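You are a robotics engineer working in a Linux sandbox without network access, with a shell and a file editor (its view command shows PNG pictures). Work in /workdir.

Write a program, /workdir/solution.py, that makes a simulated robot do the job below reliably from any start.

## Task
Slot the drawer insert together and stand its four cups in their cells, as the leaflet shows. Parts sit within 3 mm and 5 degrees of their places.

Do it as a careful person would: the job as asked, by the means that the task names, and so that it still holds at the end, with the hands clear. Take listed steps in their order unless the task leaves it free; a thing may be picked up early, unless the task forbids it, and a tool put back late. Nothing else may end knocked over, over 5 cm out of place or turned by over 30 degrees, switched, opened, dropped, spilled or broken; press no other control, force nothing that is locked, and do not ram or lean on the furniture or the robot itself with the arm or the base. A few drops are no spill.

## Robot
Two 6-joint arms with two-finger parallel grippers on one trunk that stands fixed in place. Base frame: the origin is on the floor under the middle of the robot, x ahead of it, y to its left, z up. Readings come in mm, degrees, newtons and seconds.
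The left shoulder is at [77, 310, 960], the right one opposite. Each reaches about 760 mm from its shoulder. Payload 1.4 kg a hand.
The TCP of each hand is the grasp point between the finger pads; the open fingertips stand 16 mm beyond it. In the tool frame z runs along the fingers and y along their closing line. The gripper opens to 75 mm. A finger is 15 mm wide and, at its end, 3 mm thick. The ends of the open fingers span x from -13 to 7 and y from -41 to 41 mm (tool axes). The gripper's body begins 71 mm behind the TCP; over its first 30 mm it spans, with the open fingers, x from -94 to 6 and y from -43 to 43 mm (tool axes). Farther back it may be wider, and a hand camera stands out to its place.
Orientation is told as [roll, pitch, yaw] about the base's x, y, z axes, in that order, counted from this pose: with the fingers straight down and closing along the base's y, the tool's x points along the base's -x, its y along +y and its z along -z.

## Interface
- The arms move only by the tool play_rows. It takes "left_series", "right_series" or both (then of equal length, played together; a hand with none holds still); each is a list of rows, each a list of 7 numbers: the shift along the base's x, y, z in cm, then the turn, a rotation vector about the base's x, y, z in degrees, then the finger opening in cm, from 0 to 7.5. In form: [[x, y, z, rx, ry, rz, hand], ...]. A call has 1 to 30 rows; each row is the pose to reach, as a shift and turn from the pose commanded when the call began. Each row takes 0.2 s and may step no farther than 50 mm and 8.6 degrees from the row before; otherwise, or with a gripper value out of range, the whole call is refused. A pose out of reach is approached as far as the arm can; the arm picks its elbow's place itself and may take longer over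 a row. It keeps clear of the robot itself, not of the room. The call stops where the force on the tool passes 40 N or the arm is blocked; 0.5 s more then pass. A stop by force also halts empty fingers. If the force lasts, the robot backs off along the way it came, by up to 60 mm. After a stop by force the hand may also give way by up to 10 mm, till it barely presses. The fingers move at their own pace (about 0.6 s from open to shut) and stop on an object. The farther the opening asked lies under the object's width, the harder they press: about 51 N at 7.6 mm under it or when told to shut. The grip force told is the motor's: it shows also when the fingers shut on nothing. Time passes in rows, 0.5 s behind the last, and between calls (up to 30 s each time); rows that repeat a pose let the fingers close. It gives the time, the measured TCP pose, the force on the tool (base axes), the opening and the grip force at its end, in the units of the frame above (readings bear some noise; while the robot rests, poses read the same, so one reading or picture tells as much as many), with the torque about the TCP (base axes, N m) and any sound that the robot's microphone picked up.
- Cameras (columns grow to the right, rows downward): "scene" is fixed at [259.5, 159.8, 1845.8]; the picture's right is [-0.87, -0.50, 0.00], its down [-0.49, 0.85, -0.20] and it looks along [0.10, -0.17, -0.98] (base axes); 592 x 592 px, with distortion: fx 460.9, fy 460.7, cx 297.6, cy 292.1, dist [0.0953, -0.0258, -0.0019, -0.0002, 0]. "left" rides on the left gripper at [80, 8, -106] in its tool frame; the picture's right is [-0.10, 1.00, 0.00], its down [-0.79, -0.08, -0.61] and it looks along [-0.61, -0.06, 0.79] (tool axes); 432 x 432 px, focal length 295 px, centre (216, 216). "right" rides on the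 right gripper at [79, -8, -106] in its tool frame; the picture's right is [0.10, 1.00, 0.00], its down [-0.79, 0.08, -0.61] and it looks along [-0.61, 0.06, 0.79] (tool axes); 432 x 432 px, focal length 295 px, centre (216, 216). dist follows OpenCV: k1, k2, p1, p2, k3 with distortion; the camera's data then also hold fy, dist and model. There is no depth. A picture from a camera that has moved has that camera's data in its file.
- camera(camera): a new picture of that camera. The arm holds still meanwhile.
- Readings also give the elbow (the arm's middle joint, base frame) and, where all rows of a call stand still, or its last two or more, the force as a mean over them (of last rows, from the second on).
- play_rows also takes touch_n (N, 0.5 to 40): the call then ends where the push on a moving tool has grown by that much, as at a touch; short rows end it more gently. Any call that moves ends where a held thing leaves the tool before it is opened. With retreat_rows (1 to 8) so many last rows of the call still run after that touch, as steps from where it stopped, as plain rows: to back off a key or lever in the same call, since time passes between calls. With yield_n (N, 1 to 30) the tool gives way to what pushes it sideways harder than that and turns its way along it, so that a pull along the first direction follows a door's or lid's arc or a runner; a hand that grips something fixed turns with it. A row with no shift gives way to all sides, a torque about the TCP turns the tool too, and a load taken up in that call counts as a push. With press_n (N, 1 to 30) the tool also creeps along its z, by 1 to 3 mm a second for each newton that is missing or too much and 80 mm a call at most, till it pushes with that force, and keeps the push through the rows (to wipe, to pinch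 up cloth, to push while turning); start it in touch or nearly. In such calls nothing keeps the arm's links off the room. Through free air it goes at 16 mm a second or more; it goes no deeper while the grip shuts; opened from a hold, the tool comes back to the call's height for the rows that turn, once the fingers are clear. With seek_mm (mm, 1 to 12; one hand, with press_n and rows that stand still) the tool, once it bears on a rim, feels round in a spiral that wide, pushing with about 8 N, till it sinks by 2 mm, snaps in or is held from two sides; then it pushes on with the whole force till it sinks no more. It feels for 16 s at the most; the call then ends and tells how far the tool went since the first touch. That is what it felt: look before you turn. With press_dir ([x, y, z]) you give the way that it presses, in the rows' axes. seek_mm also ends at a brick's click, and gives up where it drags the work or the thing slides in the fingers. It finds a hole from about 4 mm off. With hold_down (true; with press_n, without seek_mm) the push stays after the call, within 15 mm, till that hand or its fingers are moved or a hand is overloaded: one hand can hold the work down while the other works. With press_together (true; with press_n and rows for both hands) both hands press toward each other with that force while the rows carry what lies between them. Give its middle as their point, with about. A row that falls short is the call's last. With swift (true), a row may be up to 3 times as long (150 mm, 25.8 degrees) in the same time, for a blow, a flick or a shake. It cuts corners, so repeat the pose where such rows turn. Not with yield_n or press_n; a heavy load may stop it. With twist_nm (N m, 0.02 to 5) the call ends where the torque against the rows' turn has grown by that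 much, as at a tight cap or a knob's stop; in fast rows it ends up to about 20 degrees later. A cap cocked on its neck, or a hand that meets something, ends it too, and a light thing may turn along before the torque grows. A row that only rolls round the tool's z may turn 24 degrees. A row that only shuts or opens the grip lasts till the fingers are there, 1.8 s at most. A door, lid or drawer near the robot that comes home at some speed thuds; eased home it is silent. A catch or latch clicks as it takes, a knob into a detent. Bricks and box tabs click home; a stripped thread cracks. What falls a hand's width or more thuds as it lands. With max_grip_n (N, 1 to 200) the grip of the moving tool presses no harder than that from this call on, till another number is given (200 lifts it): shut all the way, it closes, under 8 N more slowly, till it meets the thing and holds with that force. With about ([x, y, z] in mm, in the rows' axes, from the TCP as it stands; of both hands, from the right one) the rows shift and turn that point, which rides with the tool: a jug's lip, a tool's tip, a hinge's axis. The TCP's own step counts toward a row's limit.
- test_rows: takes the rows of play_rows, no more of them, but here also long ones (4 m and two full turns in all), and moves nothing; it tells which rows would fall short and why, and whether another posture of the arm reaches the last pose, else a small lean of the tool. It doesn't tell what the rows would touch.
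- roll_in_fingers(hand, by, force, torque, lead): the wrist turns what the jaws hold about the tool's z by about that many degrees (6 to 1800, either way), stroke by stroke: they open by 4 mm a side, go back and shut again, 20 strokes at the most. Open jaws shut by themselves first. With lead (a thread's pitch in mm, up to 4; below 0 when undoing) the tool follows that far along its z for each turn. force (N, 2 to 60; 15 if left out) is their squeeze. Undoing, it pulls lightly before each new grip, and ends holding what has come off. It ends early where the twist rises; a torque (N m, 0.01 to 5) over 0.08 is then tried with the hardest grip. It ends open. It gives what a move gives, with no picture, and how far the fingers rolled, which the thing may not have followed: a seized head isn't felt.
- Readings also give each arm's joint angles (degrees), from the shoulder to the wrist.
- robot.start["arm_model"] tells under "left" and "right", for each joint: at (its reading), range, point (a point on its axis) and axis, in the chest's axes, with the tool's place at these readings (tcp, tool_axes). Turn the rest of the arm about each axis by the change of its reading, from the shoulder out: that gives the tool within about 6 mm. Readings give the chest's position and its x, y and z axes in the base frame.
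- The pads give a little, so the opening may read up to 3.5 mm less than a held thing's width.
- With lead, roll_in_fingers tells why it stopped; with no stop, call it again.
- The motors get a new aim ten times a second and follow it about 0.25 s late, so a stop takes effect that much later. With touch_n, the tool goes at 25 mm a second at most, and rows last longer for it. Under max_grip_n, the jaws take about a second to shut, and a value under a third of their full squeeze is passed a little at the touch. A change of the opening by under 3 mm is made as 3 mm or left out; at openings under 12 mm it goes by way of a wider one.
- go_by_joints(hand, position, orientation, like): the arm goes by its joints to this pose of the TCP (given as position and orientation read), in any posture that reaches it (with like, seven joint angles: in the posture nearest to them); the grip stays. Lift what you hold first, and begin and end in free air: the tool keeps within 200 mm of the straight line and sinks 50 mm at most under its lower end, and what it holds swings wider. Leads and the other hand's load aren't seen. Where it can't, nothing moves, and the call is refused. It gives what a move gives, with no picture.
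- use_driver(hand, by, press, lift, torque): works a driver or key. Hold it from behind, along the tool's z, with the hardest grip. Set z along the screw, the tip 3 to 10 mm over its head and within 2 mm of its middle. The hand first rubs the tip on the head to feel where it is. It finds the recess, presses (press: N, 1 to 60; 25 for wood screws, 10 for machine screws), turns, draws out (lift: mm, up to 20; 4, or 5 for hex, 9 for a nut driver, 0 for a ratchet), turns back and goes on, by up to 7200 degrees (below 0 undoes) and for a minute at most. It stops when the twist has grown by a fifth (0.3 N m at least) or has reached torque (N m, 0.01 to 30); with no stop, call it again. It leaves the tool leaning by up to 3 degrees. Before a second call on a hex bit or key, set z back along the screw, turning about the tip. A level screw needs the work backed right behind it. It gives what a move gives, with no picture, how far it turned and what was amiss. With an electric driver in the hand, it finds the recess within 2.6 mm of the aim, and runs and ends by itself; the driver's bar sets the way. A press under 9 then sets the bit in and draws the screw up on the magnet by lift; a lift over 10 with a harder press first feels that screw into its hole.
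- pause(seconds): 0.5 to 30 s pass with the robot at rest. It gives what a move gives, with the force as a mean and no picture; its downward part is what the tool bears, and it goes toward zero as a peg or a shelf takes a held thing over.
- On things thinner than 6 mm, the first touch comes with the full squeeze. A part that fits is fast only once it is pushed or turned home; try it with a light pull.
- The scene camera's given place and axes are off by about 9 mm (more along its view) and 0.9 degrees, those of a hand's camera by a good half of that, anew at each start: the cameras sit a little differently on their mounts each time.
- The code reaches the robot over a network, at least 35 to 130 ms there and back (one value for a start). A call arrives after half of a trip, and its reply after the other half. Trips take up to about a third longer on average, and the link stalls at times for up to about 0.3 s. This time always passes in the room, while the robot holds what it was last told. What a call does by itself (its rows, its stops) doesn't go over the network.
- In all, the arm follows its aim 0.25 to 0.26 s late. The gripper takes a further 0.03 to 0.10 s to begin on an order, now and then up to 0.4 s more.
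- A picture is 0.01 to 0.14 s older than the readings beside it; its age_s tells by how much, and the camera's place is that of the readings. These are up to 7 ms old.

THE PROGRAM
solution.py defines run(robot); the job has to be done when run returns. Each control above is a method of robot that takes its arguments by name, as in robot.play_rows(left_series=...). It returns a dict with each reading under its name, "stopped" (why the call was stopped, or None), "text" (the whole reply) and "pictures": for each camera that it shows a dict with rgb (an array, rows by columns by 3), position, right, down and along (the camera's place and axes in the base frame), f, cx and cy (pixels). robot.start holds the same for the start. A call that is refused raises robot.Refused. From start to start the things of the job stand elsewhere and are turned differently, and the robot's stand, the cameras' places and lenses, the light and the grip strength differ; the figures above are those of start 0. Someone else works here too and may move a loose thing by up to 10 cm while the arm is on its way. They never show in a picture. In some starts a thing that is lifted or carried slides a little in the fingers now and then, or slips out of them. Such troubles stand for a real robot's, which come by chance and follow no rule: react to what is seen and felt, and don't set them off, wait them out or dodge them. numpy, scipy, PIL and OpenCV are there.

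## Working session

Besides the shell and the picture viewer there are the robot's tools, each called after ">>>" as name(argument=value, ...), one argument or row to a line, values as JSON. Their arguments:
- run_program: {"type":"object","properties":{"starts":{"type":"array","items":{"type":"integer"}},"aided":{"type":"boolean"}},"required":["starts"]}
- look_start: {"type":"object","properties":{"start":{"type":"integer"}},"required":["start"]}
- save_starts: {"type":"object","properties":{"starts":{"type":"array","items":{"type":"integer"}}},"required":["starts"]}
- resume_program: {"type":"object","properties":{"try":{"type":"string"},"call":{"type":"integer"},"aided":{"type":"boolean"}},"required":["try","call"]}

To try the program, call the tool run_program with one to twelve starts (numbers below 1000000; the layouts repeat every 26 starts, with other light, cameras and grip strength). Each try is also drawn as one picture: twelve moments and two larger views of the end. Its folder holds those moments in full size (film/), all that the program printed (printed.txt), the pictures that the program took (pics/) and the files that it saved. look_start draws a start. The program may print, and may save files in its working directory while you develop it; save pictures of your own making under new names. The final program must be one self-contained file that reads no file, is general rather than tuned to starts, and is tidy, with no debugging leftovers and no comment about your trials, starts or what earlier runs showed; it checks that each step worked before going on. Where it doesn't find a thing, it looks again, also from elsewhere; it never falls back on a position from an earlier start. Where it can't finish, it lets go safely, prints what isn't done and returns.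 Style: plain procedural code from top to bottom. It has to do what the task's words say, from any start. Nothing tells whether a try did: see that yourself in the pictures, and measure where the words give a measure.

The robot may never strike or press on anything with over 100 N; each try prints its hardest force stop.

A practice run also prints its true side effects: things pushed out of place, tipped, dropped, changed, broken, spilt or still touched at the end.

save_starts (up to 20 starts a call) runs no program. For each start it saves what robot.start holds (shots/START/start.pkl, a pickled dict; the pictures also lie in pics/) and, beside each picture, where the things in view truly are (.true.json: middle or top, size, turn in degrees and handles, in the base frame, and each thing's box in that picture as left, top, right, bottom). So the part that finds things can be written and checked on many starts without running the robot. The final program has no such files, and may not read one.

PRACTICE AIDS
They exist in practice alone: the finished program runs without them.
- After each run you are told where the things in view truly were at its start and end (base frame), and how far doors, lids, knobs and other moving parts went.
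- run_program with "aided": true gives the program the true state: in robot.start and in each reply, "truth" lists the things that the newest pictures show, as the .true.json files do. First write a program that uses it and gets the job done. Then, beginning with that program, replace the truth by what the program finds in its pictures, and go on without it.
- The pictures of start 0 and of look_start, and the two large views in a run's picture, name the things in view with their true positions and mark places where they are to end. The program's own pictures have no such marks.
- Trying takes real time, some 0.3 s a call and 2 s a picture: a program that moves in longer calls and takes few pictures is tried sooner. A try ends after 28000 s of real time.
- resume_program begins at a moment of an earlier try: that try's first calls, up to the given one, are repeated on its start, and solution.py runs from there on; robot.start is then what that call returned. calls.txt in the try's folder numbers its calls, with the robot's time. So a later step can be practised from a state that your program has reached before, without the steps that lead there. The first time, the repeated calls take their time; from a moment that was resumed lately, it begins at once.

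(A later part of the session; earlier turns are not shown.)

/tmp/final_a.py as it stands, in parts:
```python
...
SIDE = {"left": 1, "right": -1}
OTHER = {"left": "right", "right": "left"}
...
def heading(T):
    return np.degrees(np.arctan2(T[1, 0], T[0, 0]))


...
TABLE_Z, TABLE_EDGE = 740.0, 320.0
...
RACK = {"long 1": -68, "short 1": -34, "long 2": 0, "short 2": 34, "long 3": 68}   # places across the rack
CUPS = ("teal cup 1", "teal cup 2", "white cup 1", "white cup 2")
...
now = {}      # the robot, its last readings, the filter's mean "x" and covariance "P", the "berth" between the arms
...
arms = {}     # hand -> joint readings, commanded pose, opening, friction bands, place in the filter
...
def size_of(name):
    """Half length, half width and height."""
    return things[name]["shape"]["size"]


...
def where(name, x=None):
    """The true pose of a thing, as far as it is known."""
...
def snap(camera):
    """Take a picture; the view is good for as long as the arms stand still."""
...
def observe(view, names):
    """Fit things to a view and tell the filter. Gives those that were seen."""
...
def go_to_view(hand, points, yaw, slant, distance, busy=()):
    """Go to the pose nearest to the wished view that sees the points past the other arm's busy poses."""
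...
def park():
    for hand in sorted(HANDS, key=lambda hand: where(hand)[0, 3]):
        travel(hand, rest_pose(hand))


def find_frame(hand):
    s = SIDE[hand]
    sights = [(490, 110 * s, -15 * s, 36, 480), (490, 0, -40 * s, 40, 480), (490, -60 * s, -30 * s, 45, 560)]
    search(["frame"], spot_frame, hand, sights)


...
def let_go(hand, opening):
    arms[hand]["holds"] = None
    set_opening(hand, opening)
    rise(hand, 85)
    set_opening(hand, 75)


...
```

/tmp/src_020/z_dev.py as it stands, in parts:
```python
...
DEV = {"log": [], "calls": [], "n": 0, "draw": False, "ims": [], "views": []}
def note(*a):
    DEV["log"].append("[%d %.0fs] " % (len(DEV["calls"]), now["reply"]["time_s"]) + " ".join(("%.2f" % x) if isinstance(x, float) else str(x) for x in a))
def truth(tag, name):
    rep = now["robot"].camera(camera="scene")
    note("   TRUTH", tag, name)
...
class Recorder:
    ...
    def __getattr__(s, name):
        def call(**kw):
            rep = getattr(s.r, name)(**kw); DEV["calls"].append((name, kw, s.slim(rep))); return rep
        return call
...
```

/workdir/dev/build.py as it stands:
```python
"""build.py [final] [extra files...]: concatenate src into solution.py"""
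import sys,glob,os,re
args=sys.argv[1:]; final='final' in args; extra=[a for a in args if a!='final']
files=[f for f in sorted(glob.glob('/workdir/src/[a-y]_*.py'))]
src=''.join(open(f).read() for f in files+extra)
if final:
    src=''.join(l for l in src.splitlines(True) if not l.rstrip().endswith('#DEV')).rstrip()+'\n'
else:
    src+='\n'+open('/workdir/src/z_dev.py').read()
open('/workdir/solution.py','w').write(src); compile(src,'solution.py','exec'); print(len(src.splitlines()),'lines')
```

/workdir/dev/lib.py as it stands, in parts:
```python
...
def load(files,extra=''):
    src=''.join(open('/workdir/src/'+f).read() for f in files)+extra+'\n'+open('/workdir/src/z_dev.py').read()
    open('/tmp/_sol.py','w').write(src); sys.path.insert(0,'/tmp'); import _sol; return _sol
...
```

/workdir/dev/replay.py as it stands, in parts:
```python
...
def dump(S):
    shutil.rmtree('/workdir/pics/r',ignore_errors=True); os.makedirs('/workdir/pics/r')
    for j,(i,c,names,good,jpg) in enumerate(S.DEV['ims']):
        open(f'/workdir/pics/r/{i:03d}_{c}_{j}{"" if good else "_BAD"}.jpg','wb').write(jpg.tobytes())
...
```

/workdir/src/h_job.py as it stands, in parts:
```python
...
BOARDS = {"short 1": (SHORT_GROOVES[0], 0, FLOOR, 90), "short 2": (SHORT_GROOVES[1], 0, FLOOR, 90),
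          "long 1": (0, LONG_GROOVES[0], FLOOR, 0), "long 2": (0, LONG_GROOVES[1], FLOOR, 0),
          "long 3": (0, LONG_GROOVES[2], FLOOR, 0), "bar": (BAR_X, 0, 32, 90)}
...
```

```bash
cd /workdir && cat src/z_dev.py; cat dev/lg.py; grep -n "#DEV" src/*.py | cut -c1-190
```

```text
import pickle, time, os, traceback
np.set_printoptions(precision=2, suppress=True, linewidth=200)
DEV = {"log": [], "calls": [], "n": 0, "draw": False, "ims": [], "views": []}
def note(*a):
    DEV["log"].append("[%d %.0fs] " % (len(DEV["calls"]), now["reply"]["time_s"]) + " ".join(("%.2f" % x) if isinstance(x, float) else str(x) for x in a))
def truth(tag, name):
    rep = now["robot"].camera(camera="scene")
    note("   TRUTH", tag, name)
def overlay(view, fit, k=2):
    im = cv2.resize(view["picture"]["rgb"], None, fx=k, fy=k, interpolation=cv2.INTER_CUBIC)[..., ::-1].copy()
    m = cv2.resize(view["mask"].astype(np.uint8), None, fx=k, fy=k, interpolation=0)
    cv2.drawContours(im, cv2.findContours(m, cv2.RETR_LIST, cv2.CHAIN_APPROX_SIMPLE)[0], -1, (255, 80, 0), 1)
    if fit:
        f = lambda q: tuple(np.rint(((q + .5) * k - .5) * 16).astype(int).tolist())
        for p, t, s in zip(fit["edges"]["pixels"], fit["edges"]["tangent"], fit["support"]):
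            cv2.line(im, f(p - t * .7), f(p + t * .7), (0, 255, 0) if s > .4 else (255, 0, 255), 1, cv2.LINE_AA, 4)
    return im
def trace_fit(view, found, fit):
    note("  fit", view["camera"][:-7], "u%.1f" % norm(fit["u"]), " ".join("%s:%.0f/%d" % (n.replace(" ", ""), s.sum(), len(s)) for n, s in found.items()))
    if DEV["draw"]:
        DEV["ims"].append((len(DEV["calls"]), view["camera"][:-7], list(found), all(len(s) < 10 or s.mean() > .47 for s in found.values()), cv2.imencode(".jpg", overlay(view, fit))[1]))
class Recorder:
    def __init__(s, robot):
        s.r = robot; s.start = robot.start; s.Refused = robot.Refused; DEV["start"] = s.slim(robot.start)
    def slim(s, rep):
        return {**{k: v for k, v in rep.items() if k != "pictures"}, "pictures": {c: {k: v for k, v in p.items() if k != "rgb"} for c, p in rep.get("pictures", {}).items()}}
    def __getattr__(s, name):
        def call(**kw):
            rep = getattr(s.r, name)(**kw); DEV["calls"].append((name, kw, s.slim(rep))); return rep
        return call
_run = run
def run(robot):
    t = time.process_time()
    try: _run(Recorder(robot))
    except Exception: DEV["log"].append(traceback.format_exc()); print(traceback.format_exc()[-600:])
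    DEV["log"].append("cpu %.0f" % (time.process_time() - t))
    if not DEV.get("replay"):
        open("log.txt", "w").write("\n".join(DEV["log"]) + "\n")
        pickle.dump((DEV["start"], DEV["calls"]), open("calls.pkl", "wb"))
"""lg.py run_start from to [f]: log lines between two call numbers (f: with the fits)"""
import sys,re; sys.path.insert(0,'/workdir/dev')
import replay
a,b=int(sys.argv[2]),int(sys.argv[3])
for l in open(replay.folder(sys.argv[1])+'/log.txt'):
    m=re.match(r'\[(\d+) \d+s\]\s*(.*)',l)
    if m and a<=int(m[1])<=b and (len(sys.argv)>4 or not m[2].startswith(('fit','in hand','rim'))): print(m[1],re.sub(r'\s+',' ',m[2])[:150])
src/d_vision.py:243:    trace_fit(view, found, fit)  #DEV
src/d_vision.py:272:    note("  MISSED", fit["missed"], "->", best[1]["missed"])  #DEV
src/e_motion.py:36:        if cut_short: note("STOPPED", reply["stopped"], [l for l in reply["text"].split("\n") if "reach" in l])  #DEV
src/e_motion.py:229:            note("   parks", mover, margin)  #DEV
src/e_motion.py:259:            note("   view", hand, yaw + a, slant + b, distance + c)  #DEV
src/f_find.py:98:            note("   rim", colour, "%.2f %.0f %.0f" % (score, u, v))  #DEV
src/f_find.py:162:        note("   votes", votes)  #DEV
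src/g_hand.py:32:    note("   grip", name, miss, "gap", arms[hand]["gap"], now["reply"][hand + "_gripper_force"])  #DEV
src/g_hand.py:90:        note("   frame", miss)  #DEV
src/g_hand.py:121:    note("   in hand", now["x"][things[name]["slot"]])  #DEV
src/g_hand.py:146:        note("   step" if len(shifts) == 1 else "   ROCK", off_seat(name, T), "high %.1f" % too_high(name, T), "F", np.array(now["reply"][hand + "_ft_force"]))  #DEV
src/g_hand.py:160:        note("   hover", miss, sure)  #DEV
src/g_hand.py:173:        note("   centre", seat[:3, :3] @ off_seat(name, seat)[:3])  #DEV
src/g_hand.py:221:        note("   tilt", off_seat(name, seat)[3:], "tool", (inv(where("frame")) @ where(hand))[:2, 1]); truth("held", name); arms[hand]["holds"] = None; set_opening(hand, 64
src/g_hand.py:225:    if name in CUPS: truth("risen", name)  #DEV
src/g_hand.py:231:        note("   SEAT" if yaw is None else "   AGAIN seat", name, seat[:3, :3] @ off_seat(name, seat)[:3], off_seat(name, seat)[3:], seen)  #DEV
src/g_hand.py:249:            note("   AGAIN", name)  #DEV
src/g_hand.py:260:        else: note("   NOT IN")  #DEV
src/g_hand.py:273:    truth("dropped", name)  #DEV
src/g_hand.py:279:    note("   DROPPED", name, parent, known(name), difference(where(parent) @ T, where(name)))  #DEV
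src/h_job.py:138:    note("   plan", len(plans), "%.1f" % plans[0][0], "%.1f" % plan[0], *plan[1:5], None if plan[5] is None else plan[5][:2, 3])  #DEV
src/h_job.py:160:                    note("   drag", "%.1f" % cost, twist, overlap, lean, shift[:2, 3])  #DEV
src/h_job.py:234:        note("=====", name, where(name)[:2, 3], seat[:2, 3])  #DEV
src/h_job.py:266:        note("=====", step.__name__, *arguments)  #DEV
src/h_job.py:274:            note("MISHAP", mishap)  #DEV
src/h_job.py:297:    for name, seat in now["done"].items(): note("END", name, seat[:2, 3], seat[:3, :3] @ off_seat(name, seat)[:3], seen.count(name))  #DEV
src/h_job.py:317:            truth("before push", None)  #DEV
src/h_job.py:321:    truth("end", None)  #DEV
```

```bash
cd /workdir && python3 - <<'EOF'
import pickle,numpy as np
for d,i,h in (('014_start60',179,'left'),('015_start119',392,'right'),('016_start147',194,'left'),('017_start168',43,'left')):
    s,c=pickle.load(open(f'runs/{d}/calls.pkl','rb'))
    for k in range(i-3,i+1):
        n,kw,r=c[k]
        rows=kw.get(h+'_series')
        print(d,k+1,n,r['time_s'],r[h+'_position'],r[h+'_finger_gap'],(r['stopped'] or '')[:40], [round(x[2],1) for x in rows] if rows and r['stopped'] else '')
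    print([l for l in c[i-1][2]['text'].split('\n') if 'sound' in l.lower() or 'thud' in l.lower() or 'click' in l.lower()],[l for l in c[i][2]['text'].split('\n') if 'sound' in l.lower() or 'thud' in l.lower()])
EOF
sed -n 1,400p runs/021_start261/calls.txt | awk '$1>=184 && $1<=193'; cat runs/021_start261/pics/214_left.json | head -30
```

```text
014_start60 177 play_rows 258.6 [489.7, 246.2, 775.3] 21.6  
014_start60 178 play_rows 261.0 [489.5, 246.0, 775.2] 5.2  
014_start60 179 play_rows 263.3 [491.0, 245.4, 824.7] 0.0 stopped in row 6 (left hand): the held t [1.3, 2.8, 3.6, 4.0, 5.1, 6.7, 8.5, 10.1, 11.2, 11.6, 11.6, 11.6]
014_start60 180 play_rows 267.7 [491.0, 245.4, 824.7] 0.0  
[] []
015_start119 390 play_rows 534.8 [588.4, -314.9, 805.1] 51.1  
015_start119 391 play_rows 537.1 [593.3, -315.2, 867.6] 11.9 stopped in row 6 (right hand): the held  [3.3, 4.8, 5.5, 5.9, 7.0, 8.5, 10.1, 11.7, 12.7, 13.1, 13.1, 13.1]
015_start119 392 pause 539.2 [593.3, -314.9, 867.6] 0.0  
015_start119 393 play_rows 541.8 [595.4, -315.4, 956.3] 0.0  
[] []
016_start147 192 play_rows 283.4 [491.2, 137.2, 785.3] 5.2  
016_start147 193 play_rows 285.4 [490.1, 139.8, 846.2] 0.0 stopped in row 7 (left hand): the held t [3.1, 4.6, 5.3, 5.7, 6.8, 8.4, 10.2, 11.8, 12.9, 13.3, 13.3, 13.3]
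016_start147 194 pause 287.4 [489.5, 139.3, 845.1] 0.0  
016_start147 195 play_rows 290.0 [488.5, 142.4, 928.2] 0.0  
[] []
017_start168 41 play_rows 73.1 [440.2, 113.9, 775.5] 5.3  
017_start168 42 play_rows 75.4 [440.2, 114.5, 816.7] 0.0 stopped in row 6 (left hand): the held t [0.6, 2.1, 2.9, 3.2, 4.1, 5.4, 6.9, 8.4, 9.8, 10.6, 10.9, 10.9, 10.9]
017_start168 43 pause 77.4 [440.2, 114.5, 816.6] 0.0  
017_start168 44 play_rows 80.0 [440.4, 114.9, 901.1] 0.0  
[] []
184 261.1 s play_rows
185 262.3 s play_rows
186 263.6 s play_rows
187 264.7 s play_rows
188 267.3 s play_rows
189 269.7 s play_rows
190 272.7 s play_rows
191 274.7 s play_rows
192 276.7 s pause
193 279.5 s play_rows
{"position": [368.3, 307.0, 878.7], "right": [0.0993, 0.9947, 0.0264], "down": [0.3648, -0.061, 0.9291], "along": [0.9258, -0.0827, -0.3689], "f": 295.0, "cx": 216.0, "cy": 216.0, "age_s": 0.022}
```

```bash
cd /workdir && cat > dev/x_drop.py <<'EOF'

# ---- practice only: let parts fall in mid-carry
DROP = {"now": False, "had": set()}
def drop_rng():
    if "rng" not in DROP:
        DROP["rng"] = np.random.default_rng(int(now["robot"].start["pictures"]["scene"]["rgb"].astype(np.int64).sum()) % 1000003)
        DROP["plan"] = drop_plan(DROP["rng"])
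    return DROP["rng"]
_bring_over = bring_over
def bring_over(hand, name, seat):
    rng = drop_rng()
    key = name if name not in CUPS else "cup %d" % sum(c in now["done"] for c in CUPS)
    if key in DROP["plan"] and key not in DROP["had"]:
        DROP["had"].add(key)
        find_frame(OTHER[hand])
        robot = now["robot"]; share = rng.uniform(0.05, 0.95)
        def play_rows(**kw):
            rows = kw.get(hand + "_series")
            if not rows or len(rows) < 6: return type(robot).__getattr__(robot, "play_rows")(**kw)
            del robot.play_rows
            d = np.array([norm(r[:3]) for r in rows]); k = int(np.argmax(d >= share * d[-1]))
            wide = (2 * size_of(name)[1] + 14) / 10
            rows = [r[:6] + [wide if i >= k else r[6]] for i, r in enumerate(rows[:k + 2])]
            robot.play_rows(**{hand + "_series": rows})
            robot.pause(seconds=0.6)
            rep = robot.play_rows(**{hand + "_series": [[0] * 7] * 6}, max_grip_n=200)
            note("PROVOKED", name, share)
            return {**rep, "stopped": "the held thing left the tool"}
        robot.play_rows = play_rows
    _bring_over(hand, name, seat)
EOF
cat > dev/x_gather.py <<'EOF'

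def drop_plan(rng):
    k = rng.integers(10)
    return [[*BOARDS][k]] if k < 6 else ["cup %d" % (k - 6)]
def find_dropped(hand):
    name, arms[hand]["lost"] = arms[hand]["lost"], None
    let_go(hand, arms[hand]["opening"])
    last = where(name)
    note("LAST", name, last[:3, 3], heading(last))
    park()
    truth("dropped", name)
    for viewer, yaw, slant in ((hand, -10, 30), (hand, -60, 35), (OTHER[hand], -55, 40), (hand, 25, 35)):
        go_to_view(viewer, [*last[:2, 3], TABLE_Z + 40], yaw * SIDE[viewer], slant, 380)
        view = snap(viewer)
        observe(view, ["frame", "rack"] if name in RACK else ["frame"])
        DEV["views"].append((name, last, view, pickle.dumps(({k: now[k] for k in ("x", "P", "facing", "done")}, things, arms))))
    pickle.dump(DEV["views"], open("views.pkl", "wb"))
    raise SystemError
EOF
python3 dev/build.py dev/x_drop.py dev/x_gather.py
```

```text
1885 lines
```

>>> run_program(
  starts=[1001,1002,1003,1004,1005,1006,1007,1008,1009,1010,1011,1012],
  aided=true,
)

```text
start 1001: the program ran to its end; ended at 118 s after 56 calls; force stops 0; side effects: none; picture: runs/024_start1001/film.png
truly, at the start (base frame, mm): insert frame middle [564.0, 3.0, 768.0], turned -89.0 degrees; short divider middle [525.0, 279.0, 765.0], turned 0.0 degrees; short divider middle [525.0, 211.0, 765.0], turned 0.0 degrees; long divider middle [525.0, 313.0, 765.0], turned 0.0 degrees; long divider middle [525.0, 245.0, 765.0], turned 0.0 degrees; long divider middle [525.0, 177.0, 765.0], turned 0.0 degrees; walnut rest bar middle [525.0, -160.0, 757.0], turned 0.0 degrees; teal insert cup middle [625.0, -246.0, 773.0], turned 96.0 degrees; white insert cup middle [505.0, -262.0, 773.0], turned 91.0 degrees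; white insert cup middle [722.0, -318.0, 773.0], turned 51.0 degrees; teal insert cup middle [358.0, -278.0, 773.0], turned -93.0 degrees; brown mailer left inner wall middle [490.0, -398.0, 741.0], turned to 0.0 degrees (shut 90.0, open 0.0); brown mailer left wall top middle [490.0, -433.0, 741.0], turned to 0.0 degrees (shut 90.0, open 0.0); brown mailer left front ear middle [397.0, -478.0, 741.0], turned to -0.0 degrees (shut 90.0, open 0.0); brown mailer left outer wall middle [490.0, -469.0, 741.0], turned to 0.0 degrees (shut 90.0, open 0.0); brown mailer left back ear middle [583.0, -478.0, 741.0], turned to 0.0 degrees (shut 90.0, open 0.0)
truly, at the end (base frame, mm): insert frame middle [444.0, 13.0, 768.0], turned -90.0 degrees; short divider middle [525.0, 279.0, 765.0], turned 0.0 degrees; short divider middle [475.0, 213.0, 756.0], turned -2.0 degrees; long divider middle [525.0, 313.0, 765.0], turned 0.0 degrees; long divider middle [525.0, 245.0, 765.0], turned 0.0 degrees; long divider middle [525.0, 175.0, 765.0], turned 0.0 degrees; walnut rest bar middle [525.0, -160.0, 757.0], turned 0.0 degrees; teal insert cup middle [625.0, -246.0, 773.0], turned 96.0 degrees; white insert cup middle [505.0, -262.0, 773.0], turned 91.0 degrees; white insert cup middle [722.0, -318.0, 773.0], turned 51.0 degrees; teal insert cup middle [358.0, -278.0, 773.0], turned -93.0 degrees; brown mailer left front ear middle [397.0, -478.0, 741.0], turned to -0.0 degrees (shut 90.0, open 0.0); brown mailer front wall middle [396.0, -600.0, 741.0], turned to 0.0 degrees (shut 90.0, open 0.0); brown mailer left wall top middle [490.0, -433.0, 741.0], turned to 0.0 degrees (shut 90.0, open 0.0); brown mailer left outer wall middle [490.0, -469.0, 741.0], turned to 0.0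 degrees (shut 90.0, open 0.0); brown mailer left inner wall middle [490.0, -398.0, 741.0], turned to 0.0 degrees (shut 90.0, open 0.0)
truly, parts that move: brown mailer left inner wall turns from 90 (shut) to 0 (open) degrees: 0 at the start, 0 to 0 on the way, 0 at the end; brown mailer left wall top turns from 90 (shut) to 0 (open) degrees: 0 at the start, 0 to 0 on the way, 0 at the end; brown mailer left front ear turns from 90 (shut) to 0 (open) degrees: -0 at the start, -0 to -0 on the way, -0 at the end; brown mailer left outer wall turns from 90 (shut) to 0 (open) degrees: 0 at the start, 0 to 0 on the way, 0 at the end; brown mailer left back ear turns from 90 (shut) to 0 (open) degrees: 0 at the start, 0 to 0 on the way, 0 at the end; brown mailer front wall turns from 90 (shut) to 0 (open) degrees: 0 at the start, 0 to 0 on the way, 0 at the end
Traceback (most recent call last):
  File "solution.py", line 1880, in run
    try: _run(Recorder(robot))
         ~~~~^^^^^^^^^^^^^^^^^
  File "solution.py", line 1789, in run
    assemble()
    ~~~~~~~~^^
  File "solution.py", line 1780, in assemble
    if not persist(step, argument):
           ~~~~~~~^^^^^^^^^^^^^^^^
  File "solution.py", line 1744, in persist
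    find_dropped(hand)
    ~~~~~~~~~~~~^^^^^^
  File "solution.py", line 1845, in find_dropped
    raise SystemError
SystemError

start 1002: the program ran to its end; ended at 157 s after 76 calls; force stops 0; side effects: none; picture: runs/024_start1002/film.png
truly, at the start (base frame, mm): insert frame middle [542.0, 14.0, 768.0], turned -88.0 degrees; short divider middle [525.0, 279.0, 765.0], turned 0.0 degrees; short divider middle [525.0, 211.0, 765.0], turned 0.0 degrees; long divider middle [525.0, 313.0, 765.0], turned 0.0 degrees; long divider middle [525.0, 245.0, 765.0], turned 0.0 degrees; long divider middle [525.0, 177.0, 765.0], turned 0.0 degrees; walnut rest bar middle [525.0, -160.0, 757.0], turned 0.0 degrees; teal insert cup middle [622.0, -235.0, 773.0], turned 170.0 degrees; white insert cup middle [367.0, -270.0, 773.0], turned 43.0 degrees; white insert cup middle [766.0, -219.0, 773.0], turned 159.0 degrees; teal insert cup middle [532.0, -265.0, 773.0], turned -32.0 degrees; brown mailer left front ear middle [397.0, -478.0, 741.0], turned to -0.0 degrees (shut 90.0, open 0.0); brown mailer front wall middle [396.0, -600.0, 741.0], turned to 0.0 degrees (shut 90.0, open 0.0); brown mailer left outer wall middle [490.0, -469.0, 741.0], turned to 0.0 degrees (shut 90.0, open 0.0); brown mailer left wall top middle [490.0, -433.0, 741.0], turned to 0.0 degrees (shut 90.0, open 0.0); brown mailer left inner wall middle [490.0, -398.0, 741.0], turned to 0.0 degrees (shut 90.0, open 0.0)
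truly, at the end (base frame, mm): insert frame middle [444.0, 14.0, 768.0], turned -89.0 degrees; short divider middle [525.0, 279.0, 765.0], turned 0.0 degrees; short divider middle [523.0, 22.0, 775.0], turned -102.0 degrees; long divider middle [525.0, 313.0, 765.0], turned 0.0 degrees; long divider middle [525.0, 245.0, 765.0], turned 0.0 degrees; long divider middle [525.0, 177.0, 765.0], turned 0.0 degrees; walnut rest bar middle [525.0, -160.0, 757.0], turned 0.0 degrees; teal insert cup middle [622.0, -235.0, 773.0], turned 170.0 degrees; white insert cup middle [367.0, -270.0, 773.0], turned 43.0 degrees; white insert cup middle [766.0, -219.0, 773.0], turned 159.0 degrees; teal insert cup middle [532.0, -265.0, 773.0], turned -32.0 degrees; brown mailer left front ear middle [397.0, -478.0, 741.0], turned to -0.0 degrees (shut 90.0, open 0.0); brown mailer front wall middle [396.0, -600.0, 741.0], turned to 0.0 degrees (shut 90.0, open 0.0); brown mailer left wall top middle [490.0, -433.0, 741.0], turned to 0.0 degrees (shut 90.0, open 0.0); brown mailer left outer wall middle [490.0, -469.0, 741.0], turned to 0.0 degrees (shut 90.0, open 0.0); brown mailer left inner wall middle [490.0, -398.0, 741.0], turned to 0.0 degrees (shut 90.0, open 0.0)
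truly, parts that move: brown mailer left front ear turns from 90 (shut) to 0 (open) degrees: -0 at the start, -0 to -0 on the way, -0 at the end; brown mailer front wall turns from 90 (shut) to 0 (open) degrees: 0 at the start, 0 to 0 on the way, 0 at the end; brown mailer left outer wall turns from 90 (shut) to 0 (open) degrees: 0 at the start, 0 to 0 on the way, 0 at the end; brown mailer left wall top turns from 90 (shut) to 0 (open) degrees: 0 at the start, 0 to 0 on the way, 0 at the end; brown mailer left inner wall turns from 90 (shut) to 0 (open) degrees: 0 at the start, 0 to 0 on the way, 0 at the end; brown mailer left back ear turns from 90 (shut) to 0 (open) degrees: 0 at the start, 0 to 0 on the way, 0 at the end
Traceback (most recent call last):
  File "solution.py", line 1880, in run
    try: _run(Recorder(robot))
         ~~~~^^^^^^^^^^^^^^^^^
  File "solution.py", line 1789, in run
    assemble()
    ~~~~~~~~^^
  File "solution.py", line 1780, in assemble
    if not persist(step, argument):
           ~~~~~~~^^^^^^^^^^^^^^^^
  File "solution.py", line 1744, in persist
    find_dropped(hand)
    ~~~~~~~~~~~~^^^^^^
  File "solution.py", line 1845, in find_dropped
    raise SystemError
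SystemError

start 1003: the program ran to its end; ended at 462 s after 306 calls; force stops 0; side effects: none; picture: runs/024_start1003/film.png
truly, at the start (base frame, mm): insert frame middle [490.0, 2.0, 768.0], turned -89.0 degrees; short divider middle [525.0, 279.0, 765.0], turned 0.0 degrees; short divider middle [525.0, 211.0, 765.0], turned 0.0 degrees; long divider middle [525.0, 313.0, 765.0], turned 0.0 degrees; long divider middle [525.0, 245.0, 765.0], turned 0.0 degrees; long divider middle [525.0, 177.0, 765.0], turned 0.0 degrees; walnut rest bar middle [525.0, -160.0, 757.0], turned 0.0 degrees; teal insert cup middle [699.0, -321.0, 773.0], turned 91.0 degrees; white insert cup middle [709.0, -219.0, 773.0], turned -13.0 degrees; white insert cup middle [524.0, -225.0, 773.0], turned 97.0 degrees; teal insert cup middle [599.0, -319.0, 773.0], turned 172.0 degrees; brown mailer left front ear middle [397.0, -478.0, 741.0], turned to -0.0 degrees (shut 90.0, open 0.0); brown mailer front wall middle [396.0, -600.0, 741.0], turned to 0.0 degrees (shut 90.0, open 0.0); brown mailer left outer wall middle [490.0, -469.0, 741.0], turned to 0.0 degrees (shut 90.0, open 0.0); brown mailer left wall top middle [490.0, -433.0, 741.0], turned to 0.0 degrees (shut 90.0, open 0.0); brown mailer left inner wall middle [490.0, -398.0, 741.0], turned to 0.0 degrees (shut 90.0, open 0.0)
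truly, at the end (base frame, mm): insert frame middle [432.0, 10.0, 768.0], turned -89.0 degrees; short divider middle [447.0, 11.0, 771.0], turned -89.0 degrees; short divider middle [510.0, 11.0, 771.0], turned -89.0 degrees; long divider middle [432.0, 71.0, 771.0], turned 1.0 degrees; long divider middle [432.0, 10.0, 771.0], turned 1.0 degrees; long divider middle [433.0, -50.0, 771.0], turned 1.0 degrees; walnut rest bar middle [393.0, -25.0, 799.0], turned 66.0 degrees; teal insert cup middle [699.0, -321.0, 773.0], turned 91.0 degrees; white insert cup middle [709.0, -219.0, 773.0], turned -13.0 degrees; white insert cup middle [524.0, -225.0, 773.0], turned 97.0 degrees; teal insert cup middle [599.0, -319.0, 773.0], turned 172.0 degrees
truly, parts that move: brown mailer left front ear turns from 90 (shut) to 0 (open) degrees: -0 at the start, -0 to -0 on the way, -0 at the end; brown mailer front wall turns from 90 (shut) to 0 (open) degrees: 0 at the start, 0 to 0 on the way, 0 at the end; brown mailer left outer wall turns from 90 (shut) to 0 (open) degrees: 0 at the start, 0 to 0 on the way, 0 at the end; brown mailer left wall top turns from 90 (shut) to 0 (open) degrees: 0 at the start, 0 to 0 on the way, 0 at the end; brown mailer left inner wall turns from 90 (shut) to 0 (open) degrees: 0 at the start, 0 to 0 on the way, 0 at the end; brown mailer left back ear turns from 90 (shut) to 0 (open) degrees: 0 at the start, 0 to 0 on the way, 0 at the end; brown mailer back wall turns from 90 (shut) to 0 (open) degrees: -0 at the start, -0 to -0 on the way, -0 at the end
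Traceback (most recent call last):
  File "solution.py", line 1880, in run
    try: _run(Recorder(robot))
         ~~~~^^^^^^^^^^^^^^^^^
  File "solution.py", line 1789, in run
    assemble()
    ~~~~~~~~^^
  File "solution.py", line 1780, in assemble
    if not persist(step, argument):
           ~~~~~~~^^^^^^^^^^^^^^^^
  File "solution.py", line 1744, in persist
    find_dropped(hand)
    ~~~~~~~~~~~~^^^^^^
  File "solution.py", line 1845, in find_dropped
    raise SystemError
SystemError

start 1004: the program ran to its end; ended at 194 s after 122 calls; force stops 0; side effects: none; picture: runs/024_start1004/film.png
truly, at the start (base frame, mm): insert frame middle [509.0, -4.0, 768.0], turned -90.0 degrees; short divider middle [525.0, 279.0, 765.0], turned 0.0 degrees; short divider middle [525.0, 211.0, 765.0], turned 0.0 degrees; long divider middle [525.0, 313.0, 765.0], turned 0.0 degrees; long divider middle [525.0, 245.0, 765.0], turned 0.0 degrees; long divider middle [525.0, 177.0, 765.0], turned 0.0 degrees; walnut rest bar middle [525.0, -160.0, 757.0], turned 0.0 degrees; teal insert cup middle [556.0, -244.0, 773.0], turned -170.0 degrees; white insert cup middle [401.0, -217.0, 773.0], turned -109.0 degrees; white insert cup middle [473.0, -299.0, 773.0], turned -80.0 degrees; teal insert cup middle [384.0, -320.0, 773.0], turned -159.0 degrees; brown mailer left inner wall middle [490.0, -398.0, 741.0], turned to 0.0 degrees (shut 90.0, open 0.0); brown mailer left wall top middle [490.0, -433.0, 741.0], turned to 0.0 degrees (shut 90.0, open 0.0); brown mailer left front ear middle [397.0, -478.0, 741.0], turned to -0.0 degrees (shut 90.0, open 0.0); brown mailer left outer wall middle [490.0, -469.0, 741.0], turned to 0.0 degrees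 (shut 90.0, open 0.0); brown mailer left back ear middle [583.0, -478.0, 741.0], turned to 0.0 degrees (shut 90.0, open 0.0)
truly, at the end (base frame, mm): insert frame middle [445.0, 11.0, 768.0], turned -90.0 degrees; short divider middle [499.0, 168.0, 797.0], turned -49.0 degrees; short divider middle [523.0, 11.0, 771.0], turned -90.0 degrees; long divider middle [525.0, 313.0, 765.0], turned 0.0 degrees; long divider middle [525.0, 245.0, 765.0], turned 0.0 degrees; long divider middle [525.0, 177.0, 765.0], turned 0.0 degrees; walnut rest bar middle [525.0, -160.0, 757.0], turned 0.0 degrees; teal insert cup middle [556.0, -244.0, 773.0], turned -170.0 degrees; white insert cup middle [401.0, -217.0, 773.0], turned -109.0 degrees; white insert cup middle [473.0, -299.0, 773.0], turned -80.0 degrees; teal insert cup middle [384.0, -320.0, 773.0], turned -159.0 degrees; brown mailer left front ear middle [397.0, -478.0, 741.0], turned to -0.0 degrees (shut 90.0, open 0.0); brown mailer front wall middle [396.0, -600.0, 741.0], turned to 0.0 degrees (shut 90.0, open 0.0); brown mailer left wall top middle [490.0, -433.0, 741.0], turned to 0.0 degrees (shut 90.0, open 0.0); brown mailer left outer wall middle [490.0, -469.0, 741.0], turned to 0.0 degrees (shut 90.0, open 0.0); brown mailer left inner wall middle [490.0, -398.0, 741.0], turned to 0.0 degrees (shut 90.0, open 0.0)
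truly, parts that move: brown mailer left inner wall turns from 90 (shut) to 0 (open) degrees: 0 at the start, 0 to 0 on the way, 0 at the end; brown mailer left wall top turns from 90 (shut) to 0 (open) degrees: 0 at the start, 0 to 0 on the way, 0 at the end; brown mailer left front ear turns from 90 (shut) to 0 (open) degrees: -0 at the start, -0 to -0 on the way, -0 at the end; brown mailer left outer wall turns from 90 (shut) to 0 (open) degrees: 0 at the start, 0 to 0 on the way, 0 at the end; brown mailer left back ear turns from 90 (shut) to 0 (open) degrees: 0 at the start, 0 to 0 on the way, 0 at the end; brown mailer front wall turns from 90 (shut) to 0 (open) degrees: 0 at the start, 0 to 0 on the way, 0 at the end; brown mailer right front ear turns from 90 (shut) to 0 (open) degrees: -0 at the start, -0 to -0 on the way, -0 at the end
Traceback (most recent call last):
  File "solution.py", line 1880, in run
    try: _run(Recorder(robot))
         ~~~~^^^^^^^^^^^^^^^^^
  File "solution.py", line 1789, in run
    assemble()
    ~~~~~~~~^^
  File "solution.py", line 1780, in assemble
    if not persist(step, argument):
           ~~~~~~~^^^^^^^^^^^^^^^^
  File "solution.py", line 1744, in persist
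    find_dropped(hand)
    ~~~~~~~~~~~~^^^^^^
  File "solution.py", line 1845, in find_dropped
    raise SystemError
SystemError

start 1005: the program ran to its end; ended at 131 s after 63 calls; force stops 0; side effects: none; picture: runs/024_start1005/film.png
truly, at the start (base frame, mm): insert frame middle [530.0, -74.0, 768.0], turned -91.0 degrees; short divider middle [525.0, 179.0, 765.0], turned 0.0 degrees; short divider middle [525.0, 111.0, 765.0], turned 0.0 degrees; long divider middle [525.0, 213.0, 765.0], turned 0.0 degrees; long divider middle [525.0, 145.0, 765.0], turned 0.0 degrees; long divider middle [525.0, 77.0, 765.0], turned 0.0 degrees; walnut rest bar middle [525.0, -260.0, 757.0], turned 0.0 degrees; teal insert cup middle [691.0, -402.0, 773.0], turned 120.0 degrees; white insert cup middle [407.0, -323.0, 773.0], turned -90.0 degrees; white insert cup middle [660.0, -315.0, 773.0], turned -114.0 degrees; teal insert cup middle [550.0, -339.0, 773.0], turned -91.0 degrees; brown mailer left front ear middle [397.0, -578.0, 741.0], turned to -0.0 degrees (shut 90.0, open 0.0); brown mailer front wall middle [396.0, -700.0, 741.0], turned to 0.0 degrees (shut 90.0, open 0.0); brown mailer left inner wall middle [490.0, -498.0, 741.0], turned to 0.0 degrees (shut 90.0, open 0.0); brown mailer left wall top middle [490.0, -533.0, 741.0], turned to 0.0 degrees (shut 90.0, open 0.0); brown mailer left outer wall middle [490.0, -569.0, 741.0], turned to 0.0 degrees (shut 90.0, open 0.0)
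truly, at the end (base frame, mm): insert frame middle [441.0, -90.0, 768.0], turned -90.0 degrees; short divider middle [525.0, 179.0, 765.0], turned 0.0 degrees; short divider middle [523.0, -34.0, 799.0], turned -45.0 degrees; long divider middle [525.0, 213.0, 765.0], turned 0.0 degrees; long divider middle [525.0, 145.0, 765.0], turned 0.0 degrees; long divider middle [525.0, 77.0, 765.0], turned 0.0 degrees; walnut rest bar middle [525.0, -260.0, 757.0], turned 0.0 degrees; teal insert cup middle [691.0, -402.0, 773.0], turned 120.0 degrees; white insert cup middle [407.0, -323.0, 773.0], turned -90.0 degrees; white insert cup middle [660.0, -315.0, 773.0], turned -114.0 degrees; teal insert cup middle [550.0, -339.0, 773.0], turned -91.0 degrees; brown mailer left front ear middle [397.0, -578.0, 741.0], turned to -0.0 degrees (shut 90.0, open 0.0); brown mailer left inner wall middle [490.0, -498.0, 741.0], turned to 0.0 degrees (shut 90.0, open 0.0); brown mailer left wall top middle [490.0, -533.0, 741.0], turned to 0.0 degrees (shut 90.0, open 0.0); brown mailer left outer wall middle [490.0, -569.0, 741.0], turned to 0.0 degrees (shut 90.0, open 0.0); brown mailer front wall middle [396.0, -700.0, 741.0], turned to 0.0 degrees (shut 90.0, open 0.0)
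truly, parts that move: brown mailer left front ear turns from 90 (shut) to 0 (open) degrees: -0 at the start, -0 to -0 on the way, -0 at the end; brown mailer front wall turns from 90 (shut) to 0 (open) degrees: 0 at the start, 0 to 0 on the way, 0 at the end; brown mailer left inner wall turns from 90 (shut) to 0 (open) degrees: 0 at the start, 0 to 0 on the way, 0 at the end; brown mailer left wall top turns from 90 (shut) to 0 (open) degrees: 0 at the start, 0 to 0 on the way, 0 at the end; brown mailer left outer wall turns from 90 (shut) to 0 (open) degrees: 0 at the start, 0 to 0 on the way, 0 at the end; brown mailer left back ear turns from 90 (shut) to 0 (open) degrees: 0 at the start, 0 to 0 on the way, 0 at the end
Traceback (most recent call last):
  File "solution.py", line 1880, in run
    try: _run(Recorder(robot))
         ~~~~^^^^^^^^^^^^^^^^^
  File "solution.py", line 1789, in run
    assemble()
    ~~~~~~~~^^
  File "solution.py", line 1780, in assemble
    if not persist(step, argument):
           ~~~~~~~^^^^^^^^^^^^^^^^
  File "solution.py", line 1744, in persist
    find_dropped(hand)
    ~~~~~~~~~~~~^^^^^^
  File "solution.py", line 1845, in find_dropped
    raise SystemError
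SystemError

start 1006: the program ran to its end; ended at 234 s after 137 calls; force stops 0; side effects: none; picture: runs/024_start1006/film.png
truly, at the start (base frame, mm): insert frame middle [532.0, -44.0, 768.0], turned -96.0 degrees; short divider middle [525.0, 229.0, 765.0], turned 0.0 degrees; short divider middle [525.0, 161.0, 765.0], turned 0.0 degrees; long divider middle [525.0, 263.0, 765.0], turned 0.0 degrees; long divider middle [525.0, 195.0, 765.0], turned 0.0 degrees; long divider middle [525.0, 127.0, 765.0], turned 0.0 degrees; walnut rest bar middle [525.0, -210.0, 757.0], turned 0.0 degrees; teal insert cup middle [612.0, -389.0, 773.0], turned -93.0 degrees; white insert cup middle [399.0, -266.0, 773.0], turned 133.0 degrees; white insert cup middle [542.0, -284.0, 773.0], turned -88.0 degrees; teal insert cup middle [711.0, -236.0, 773.0], turned 171.0 degrees; brown mailer left front ear middle [397.0, -528.0, 741.0], turned to -0.0 degrees (shut 90.0, open 0.0); brown mailer front wall middle [396.0, -650.0, 741.0], turned to 0.0 degrees (shut 90.0, open 0.0); brown mailer left wall top middle [490.0, -483.0, 741.0], turned to 0.0 degrees (shut 90.0, open 0.0); brown mailer left outer wall middle [490.0, -519.0, 741.0], turned to 0.0 degrees (shut 90.0, open 0.0); brown mailer left inner wall middle [490.0, -448.0, 741.0], turned to 0.0 degrees (shut 90.0, open 0.0)
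truly, at the end (base frame, mm): insert frame middle [428.0, -43.0, 768.0], turned -90.0 degrees; short divider middle [443.0, -42.0, 771.0], turned -90.0 degrees; short divider middle [506.0, -43.0, 771.0], turned -90.0 degrees; long divider middle [525.0, 263.0, 765.0], turned 0.0 degrees; long divider middle [525.0, 195.0, 765.0], turned 0.0 degrees; long divider middle [522.0, 117.0, 759.0], turned -2.0 degrees; walnut rest bar middle [525.0, -210.0, 757.0], turned 0.0 degrees; teal insert cup middle [612.0, -389.0, 773.0], turned -93.0 degrees; white insert cup middle [399.0, -266.0, 773.0], turned 133.0 degrees; white insert cup middle [542.0, -284.0, 773.0], turned -88.0 degrees; teal insert cup middle [711.0, -236.0, 773.0], turned 171.0 degrees; brown mailer left front ear middle [397.0, -528.0, 741.0], turned to -0.0 degrees (shut 90.0, open 0.0); brown mailer left inner wall middle [490.0, -448.0, 741.0], turned to 0.0 degrees (shut 90.0, open 0.0); brown mailer left wall top middle [490.0, -483.0, 741.0], turned to 0.0 degrees (shut 90.0, open 0.0); brown mailer left outer wall middle [490.0, -519.0, 741.0], turned to 0.0 degrees (shut 90.0, open 0.0); brown mailer front wall middle [396.0, -650.0, 741.0], turned to 0.0 degrees (shut 90.0, open 0.0)
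truly, parts that move: brown mailer left front ear turns from 90 (shut) to 0 (open) degrees: -0 at the start, -0 to -0 on the way, -0 at the end; brown mailer front wall turns from 90 (shut) to 0 (open) degrees: 0 at the start, 0 to 0 on the way, 0 at the end; brown mailer left wall top turns from 90 (shut) to 0 (open) degrees: 0 at the start, 0 to 0 on the way, 0 at the end; brown mailer left outer wall turns from 90 (shut) to 0 (open) degrees: 0 at the start, 0 to 0 on the way, 0 at the end; brown mailer left inner wall turns from 90 (shut) to 0 (open) degrees: 0 at the start, 0 to 0 on the way, 0 at the end; brown mailer left back ear turns from 90 (shut) to 0 (open) degrees: 0 at the start, 0 to 0 on the way, 0 at the end
Traceback (most recent call last):
  File "solution.py", line 1880, in run
    try: _run(Recorder(robot))
         ~~~~^^^^^^^^^^^^^^^^^
  File "solution.py", line 1789, in run
    assemble()
    ~~~~~~~~^^
  File "solution.py", line 1780, in assemble
    if not persist(step, argument):
           ~~~~~~~^^^^^^^^^^^^^^^^
  File "solution.py", line 1744, in persist
    find_dropped(hand)
    ~~~~~~~~~~~~^^^^^^
  File "solution.py", line 1845, in find_dropped
    raise SystemError
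SystemError

start 1007: the program ran to its end; ended at 177 s after 101 calls; force stops 0; side effects: none; picture: runs/024_start1007/film.png
truly, at the start (base frame, mm): insert frame middle [554.0, 60.0, 768.0], turned -90.0 degrees; short divider middle [525.0, 329.0, 765.0], turned 0.0 degrees; short divider middle [525.0, 261.0, 765.0], turned 0.0 degrees; long divider middle [525.0, 363.0, 765.0], turned 0.0 degrees; long divider middle [525.0, 295.0, 765.0], turned 0.0 degrees; long divider middle [525.0, 227.0, 765.0], turned 0.0 degrees; walnut rest bar middle [525.0, -110.0, 757.0], turned 0.0 degrees; teal insert cup middle [608.0, -193.0, 773.0], turned -122.0 degrees; white insert cup middle [428.0, -237.0, 773.0], turned 33.0 degrees; white insert cup middle [595.0, -279.0, 773.0], turned -5.0 degrees; teal insert cup middle [727.0, -153.0, 773.0], turned -39.0 degrees; brown mailer left inner wall middle [490.0, -348.0, 741.0], turned to 0.0 degrees (shut 90.0, open 0.0); brown mailer left front ear middle [397.0, -428.0, 741.0], turned to -0.0 degrees (shut 90.0, open 0.0); brown mailer left wall top middle [490.0, -383.0, 741.0], turned to 0.0 degrees (shut 90.0, open 0.0); brown mailer left outer wall middle [490.0, -419.0, 741.0], turned to 0.0 degrees (shut 90.0, open 0.0)
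truly, at the end (base frame, mm): insert frame middle [452.0, 61.0, 768.0], turned -90.0 degrees; short divider middle [501.0, 231.0, 797.0], turned -34.0 degrees; short divider middle [530.0, 62.0, 771.0], turned -90.0 degrees; long divider middle [525.0, 363.0, 765.0], turned 0.0 degrees; long divider middle [525.0, 294.0, 765.0], turned 0.0 degrees; long divider middle [525.0, 227.0, 765.0], turned 0.0 degrees; walnut rest bar middle [525.0, -110.0, 757.0], turned 0.0 degrees; teal insert cup middle [608.0, -193.0, 773.0], turned -122.0 degrees; white insert cup middle [428.0, -237.0, 773.0], turned 33.0 degrees; white insert cup middle [595.0, -279.0, 773.0], turned -5.0 degrees; teal insert cup middle [727.0, -153.0, 773.0], turned -39.0 degrees; brown mailer left front ear middle [397.0, -428.0, 741.0], turned to -0.0 degrees (shut 90.0, open 0.0); brown mailer front wall middle [396.0, -550.0, 741.0], turned to 0.0 degrees (shut 90.0, open 0.0); brown mailer left outer wall middle [490.0, -419.0, 741.0], turned to 0.0 degrees (shut 90.0, open 0.0); brown mailer left wall top middle [490.0, -383.0, 741.0], turned to 0.0 degrees (shut 90.0, open 0.0); brown mailer left inner wall middle [490.0, -348.0, 741.0], turned to 0.0 degrees (shut 90.0, open 0.0)
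truly, parts that move: brown mailer left inner wall turns from 90 (shut) to 0 (open) degrees: 0 at the start, 0 to 0 on the way, 0 at the end; brown mailer left front ear turns from 90 (shut) to 0 (open) degrees: -0 at the start, -0 to -0 on the way, -0 at the end; brown mailer left wall top turns from 90 (shut) to 0 (open) degrees: 0 at the start, 0 to 0 on the way, 0 at the end; brown mailer left outer wall turns from 90 (shut) to 0 (open) degrees: 0 at the start, 0 to 0 on the way, 0 at the end; brown mailer left back ear turns from 90 (shut) to 0 (open) degrees: 0 at the start, 0 to 0 on the way, 0 at the end; brown mailer front wall turns from 90 (shut) to 0 (open) degrees: 0 at the start, 0 to 0 on the way, 0 at the end
Traceback (most recent call last):
  File "solution.py", line 1880, in run
    try: _run(Recorder(robot))
         ~~~~^^^^^^^^^^^^^^^^^
  File "solution.py", line 1789, in run
    assemble()
    ~~~~~~~~^^
  File "solution.py", line 1780, in assemble
    if not persist(step, argument):
           ~~~~~~~^^^^^^^^^^^^^^^^
  File "solution.py", line 1744, in persist
    find_dropped(hand)
    ~~~~~~~~~~~~^^^^^^
  File "solution.py", line 1845, in find_dropped
    raise SystemError
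SystemError

start 1008: the program ran to its end; ended at 694 s after 470 calls; force stops 0; side effects: none; picture: runs/024_start1008/film.png
truly, at the start (base frame, mm): insert frame middle [546.0, 110.0, 768.0], turned -86.0 degrees; short divider middle [525.0, 379.0, 765.0], turned 0.0 degrees; short divider middle [525.0, 311.0, 765.0], turned 0.0 degrees; long divider middle [525.0, 413.0, 765.0], turned 0.0 degrees; long divider middle [525.0, 345.0, 765.0], turned 0.0 degrees; long divider middle [525.0, 277.0, 765.0], turned 0.0 degrees; walnut rest bar middle [525.0, -60.0, 757.0], turned 0.0 degrees; teal insert cup middle [508.0, -128.0, 773.0], turned 22.0 degrees; white insert cup middle [672.0, -233.0, 773.0], turned -23.0 degrees; white insert cup middle [764.0, -72.0, 773.0], turned -24.0 degrees; teal insert cup middle [379.0, -263.0, 773.0], turned 45.0 degrees; brown mailer front wall middle [396.0, -500.0, 741.0], turned to 0.0 degrees (shut 90.0, open 0.0); brown mailer left front ear middle [397.0, -378.0, 741.0], turned to -0.0 degrees (shut 90.0, open 0.0); brown mailer right front ear middle [397.0, -622.0, 741.0], turned to -0.0 degrees (shut 90.0, open 0.0); brown mailer middle [490.0, -500.0, 741.0], turned -90.0 degrees; brown mailer left outer wall middle [490.0, -369.0, 741.0], turned to 0.0 degrees (shut 90.0, open 0.0)
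truly, at the end (base frame, mm): insert frame middle [426.0, 113.0, 768.0], turned -88.0 degrees; short divider middle [441.0, 113.0, 771.0], turned -88.0 degrees; short divider middle [504.0, 115.0, 771.0], turned -88.0 degrees; long divider middle [424.0, 173.0, 771.0], turned 2.0 degrees; long divider middle [425.0, 113.0, 771.0], turned 2.0 degrees; long divider middle [427.0, 52.0, 771.0], turned 2.0 degrees; walnut rest bar middle [356.0, 111.0, 789.0], turned 92.0 degrees; teal insert cup middle [475.0, 23.0, 779.0], turned 2.0 degrees; white insert cup middle [644.0, 14.0, 765.0], turned 5.0 degrees; white insert cup middle [764.0, -72.0, 773.0], turned -24.0 degrees; teal insert cup middle [532.0, 207.0, 779.0], turned 92.0 degrees; brown mailer left inner wall middle [490.0, -298.0, 741.0], turned to 0.0 degrees (shut 90.0, open 0.0)
truly, parts that move: brown mailer front wall turns from 90 (shut) to 0 (open) degrees: 0 at the start, 0 to 0 on the way, 0 at the end; brown mailer left front ear turns from 90 (shut) to 0 (open) degrees: -0 at the start, -0 to -0 on the way, -0 at the end; brown mailer right front ear turns from 90 (shut) to 0 (open) degrees: -0 at the start, -0 to -0 on the way, -0 at the end; brown mailer left outer wall turns from 90 (shut) to 0 (open) degrees: 0 at the start, 0 to 0 on the way, 0 at the end; brown mailer left inner wall turns from 90 (shut) to 0 (open) degrees: 0 at the start, 0 to 0 on the way, 0 at the end; brown mailer left wall top turns from 90 (shut) to 0 (open) degrees: 0 at the start, 0 to 0 on the way, 0 at the end; brown mailer left back ear turns from 90 (shut) to 0 (open) degrees: 0 at the start, 0 to 0 on the way, 0 at the end; brown mailer left lid wing turns from 90 (shut) to 0 (open) degrees: 0 at the start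, 0 to 0 on the way, 0 at the end
Traceback (most recent call last):
  File "solution.py", line 1880, in run
    try: _run(Recorder(robot))
         ~~~~^^^^^^^^^^^^^^^^^
  File "solution.py", line 1789, in run
    assemble()
    ~~~~~~~~^^
  File "solution.py", line 1780, in assemble
    if not persist(step, argument):
           ~~~~~~~^^^^^^^^^^^^^^^^
  File "solution.py", line 1744, in persist
    find_dropped(hand)
    ~~~~~~~~~~~~^^^^^^
  File "solution.py", line 1845, in find_dropped
    raise SystemError
SystemError

start 1009: the program ran to its end; ended at 734 s after 523 calls; force stops 0; side effects: none; picture: runs/024_start1009/film.png
truly, at the start (base frame, mm): insert frame middle [552.0, -92.0, 768.0], turned -93.0 degrees; short divider middle [525.0, 179.0, 765.0], turned 0.0 degrees; short divider middle [525.0, 111.0, 765.0], turned 0.0 degrees; long divider middle [525.0, 213.0, 765.0], turned 0.0 degrees; long divider middle [525.0, 145.0, 765.0], turned 0.0 degrees; long divider middle [525.0, 77.0, 765.0], turned 0.0 degrees; walnut rest bar middle [525.0, -260.0, 757.0], turned 0.0 degrees; teal insert cup middle [406.0, -383.0, 773.0], turned 12.0 degrees; white insert cup middle [675.0, -438.0, 773.0], turned 41.0 degrees; white insert cup middle [488.0, -336.0, 773.0], turned -89.0 degrees; teal insert cup middle [630.0, -318.0, 773.0], turned 59.0 degrees; brown mailer left front ear middle [397.0, -578.0, 741.0], turned to -0.0 degrees (shut 90.0, open 0.0); brown mailer front wall middle [396.0, -700.0, 741.0], turned to 0.0 degrees (shut 90.0, open 0.0); brown mailer left inner wall middle [490.0, -498.0, 741.0], turned to 0.0 degrees (shut 90.0, open 0.0); brown mailer left wall top middle [490.0, -533.0, 741.0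], turned to 0.0 degrees (shut 90.0, open 0.0); brown mailer left outer wall middle [490.0, -569.0, 741.0], turned to 0.0 degrees (shut 90.0, open 0.0)
truly, at the end (base frame, mm): insert frame middle [437.0, -93.0, 768.0], turned -90.0 degrees; short divider middle [452.0, -93.0, 771.0], turned -90.0 degrees; short divider middle [515.0, -93.0, 771.0], turned -90.0 degrees; long divider middle [436.0, -33.0, 771.0], turned 0.0 degrees; long divider middle [436.0, -94.0, 771.0], turned 0.0 degrees; long divider middle [436.0, -154.0, 771.0], turned 0.0 degrees; walnut rest bar middle [366.0, -93.0, 789.0], turned 90.0 degrees; teal insert cup middle [545.0, -1.0, 779.0], turned 0.0 degrees; white insert cup middle [675.0, -438.0, 773.0], turned 41.0 degrees; white insert cup middle [554.0, -349.0, 765.0], turned -100.0 degrees; teal insert cup middle [630.0, -318.0, 773.0], turned 59.0 degrees
truly, parts that move: brown mailer left front ear turns from 90 (shut) to 0 (open) degrees: -0 at the start, -0 to -0 on the way, -0 at the end; brown mailer front wall turns from 90 (shut) to 0 (open) degrees: 0 at the start, 0 to 0 on the way, 0 at the end; brown mailer left inner wall turns from 90 (shut) to 0 (open) degrees: 0 at the start, 0 to 0 on the way, 0 at the end; brown mailer left wall top turns from 90 (shut) to 0 (open) degrees: 0 at the start, 0 to 0 on the way, 0 at the end; brown mailer left outer wall turns from 90 (shut) to 0 (open) degrees: 0 at the start, 0 to 0 on the way, 0 at the end; brown mailer left back ear turns from 90 (shut) to 0 (open) degrees: 0 at the start, 0 to 0 on the way, 0 at the end
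Traceback (most recent call last):
  File "solution.py", line 1880, in run
    try: _run(Recorder(robot))
         ~~~~^^^^^^^^^^^^^^^^^
  File "solution.py", line 1789, in run
    assemble()
    ~~~~~~~~^^
  File "solution.py", line 1780, in assemble
    if not persist(step, argument):
           ~~~~~~~^^^^^^^^^^^^^^^^
  File "solution.py", line 1744, in persist
    find_dropped(hand)
    ~~~~~~~~~~~~^^^^^^
  File "solution.py", line 1845, in find_dropped
    raise SystemError
SystemError

start 1010: the program ran to its end; ended at 306 s after 197 calls; force stops 0; side effects: none; picture: runs/024_start1010/film.png
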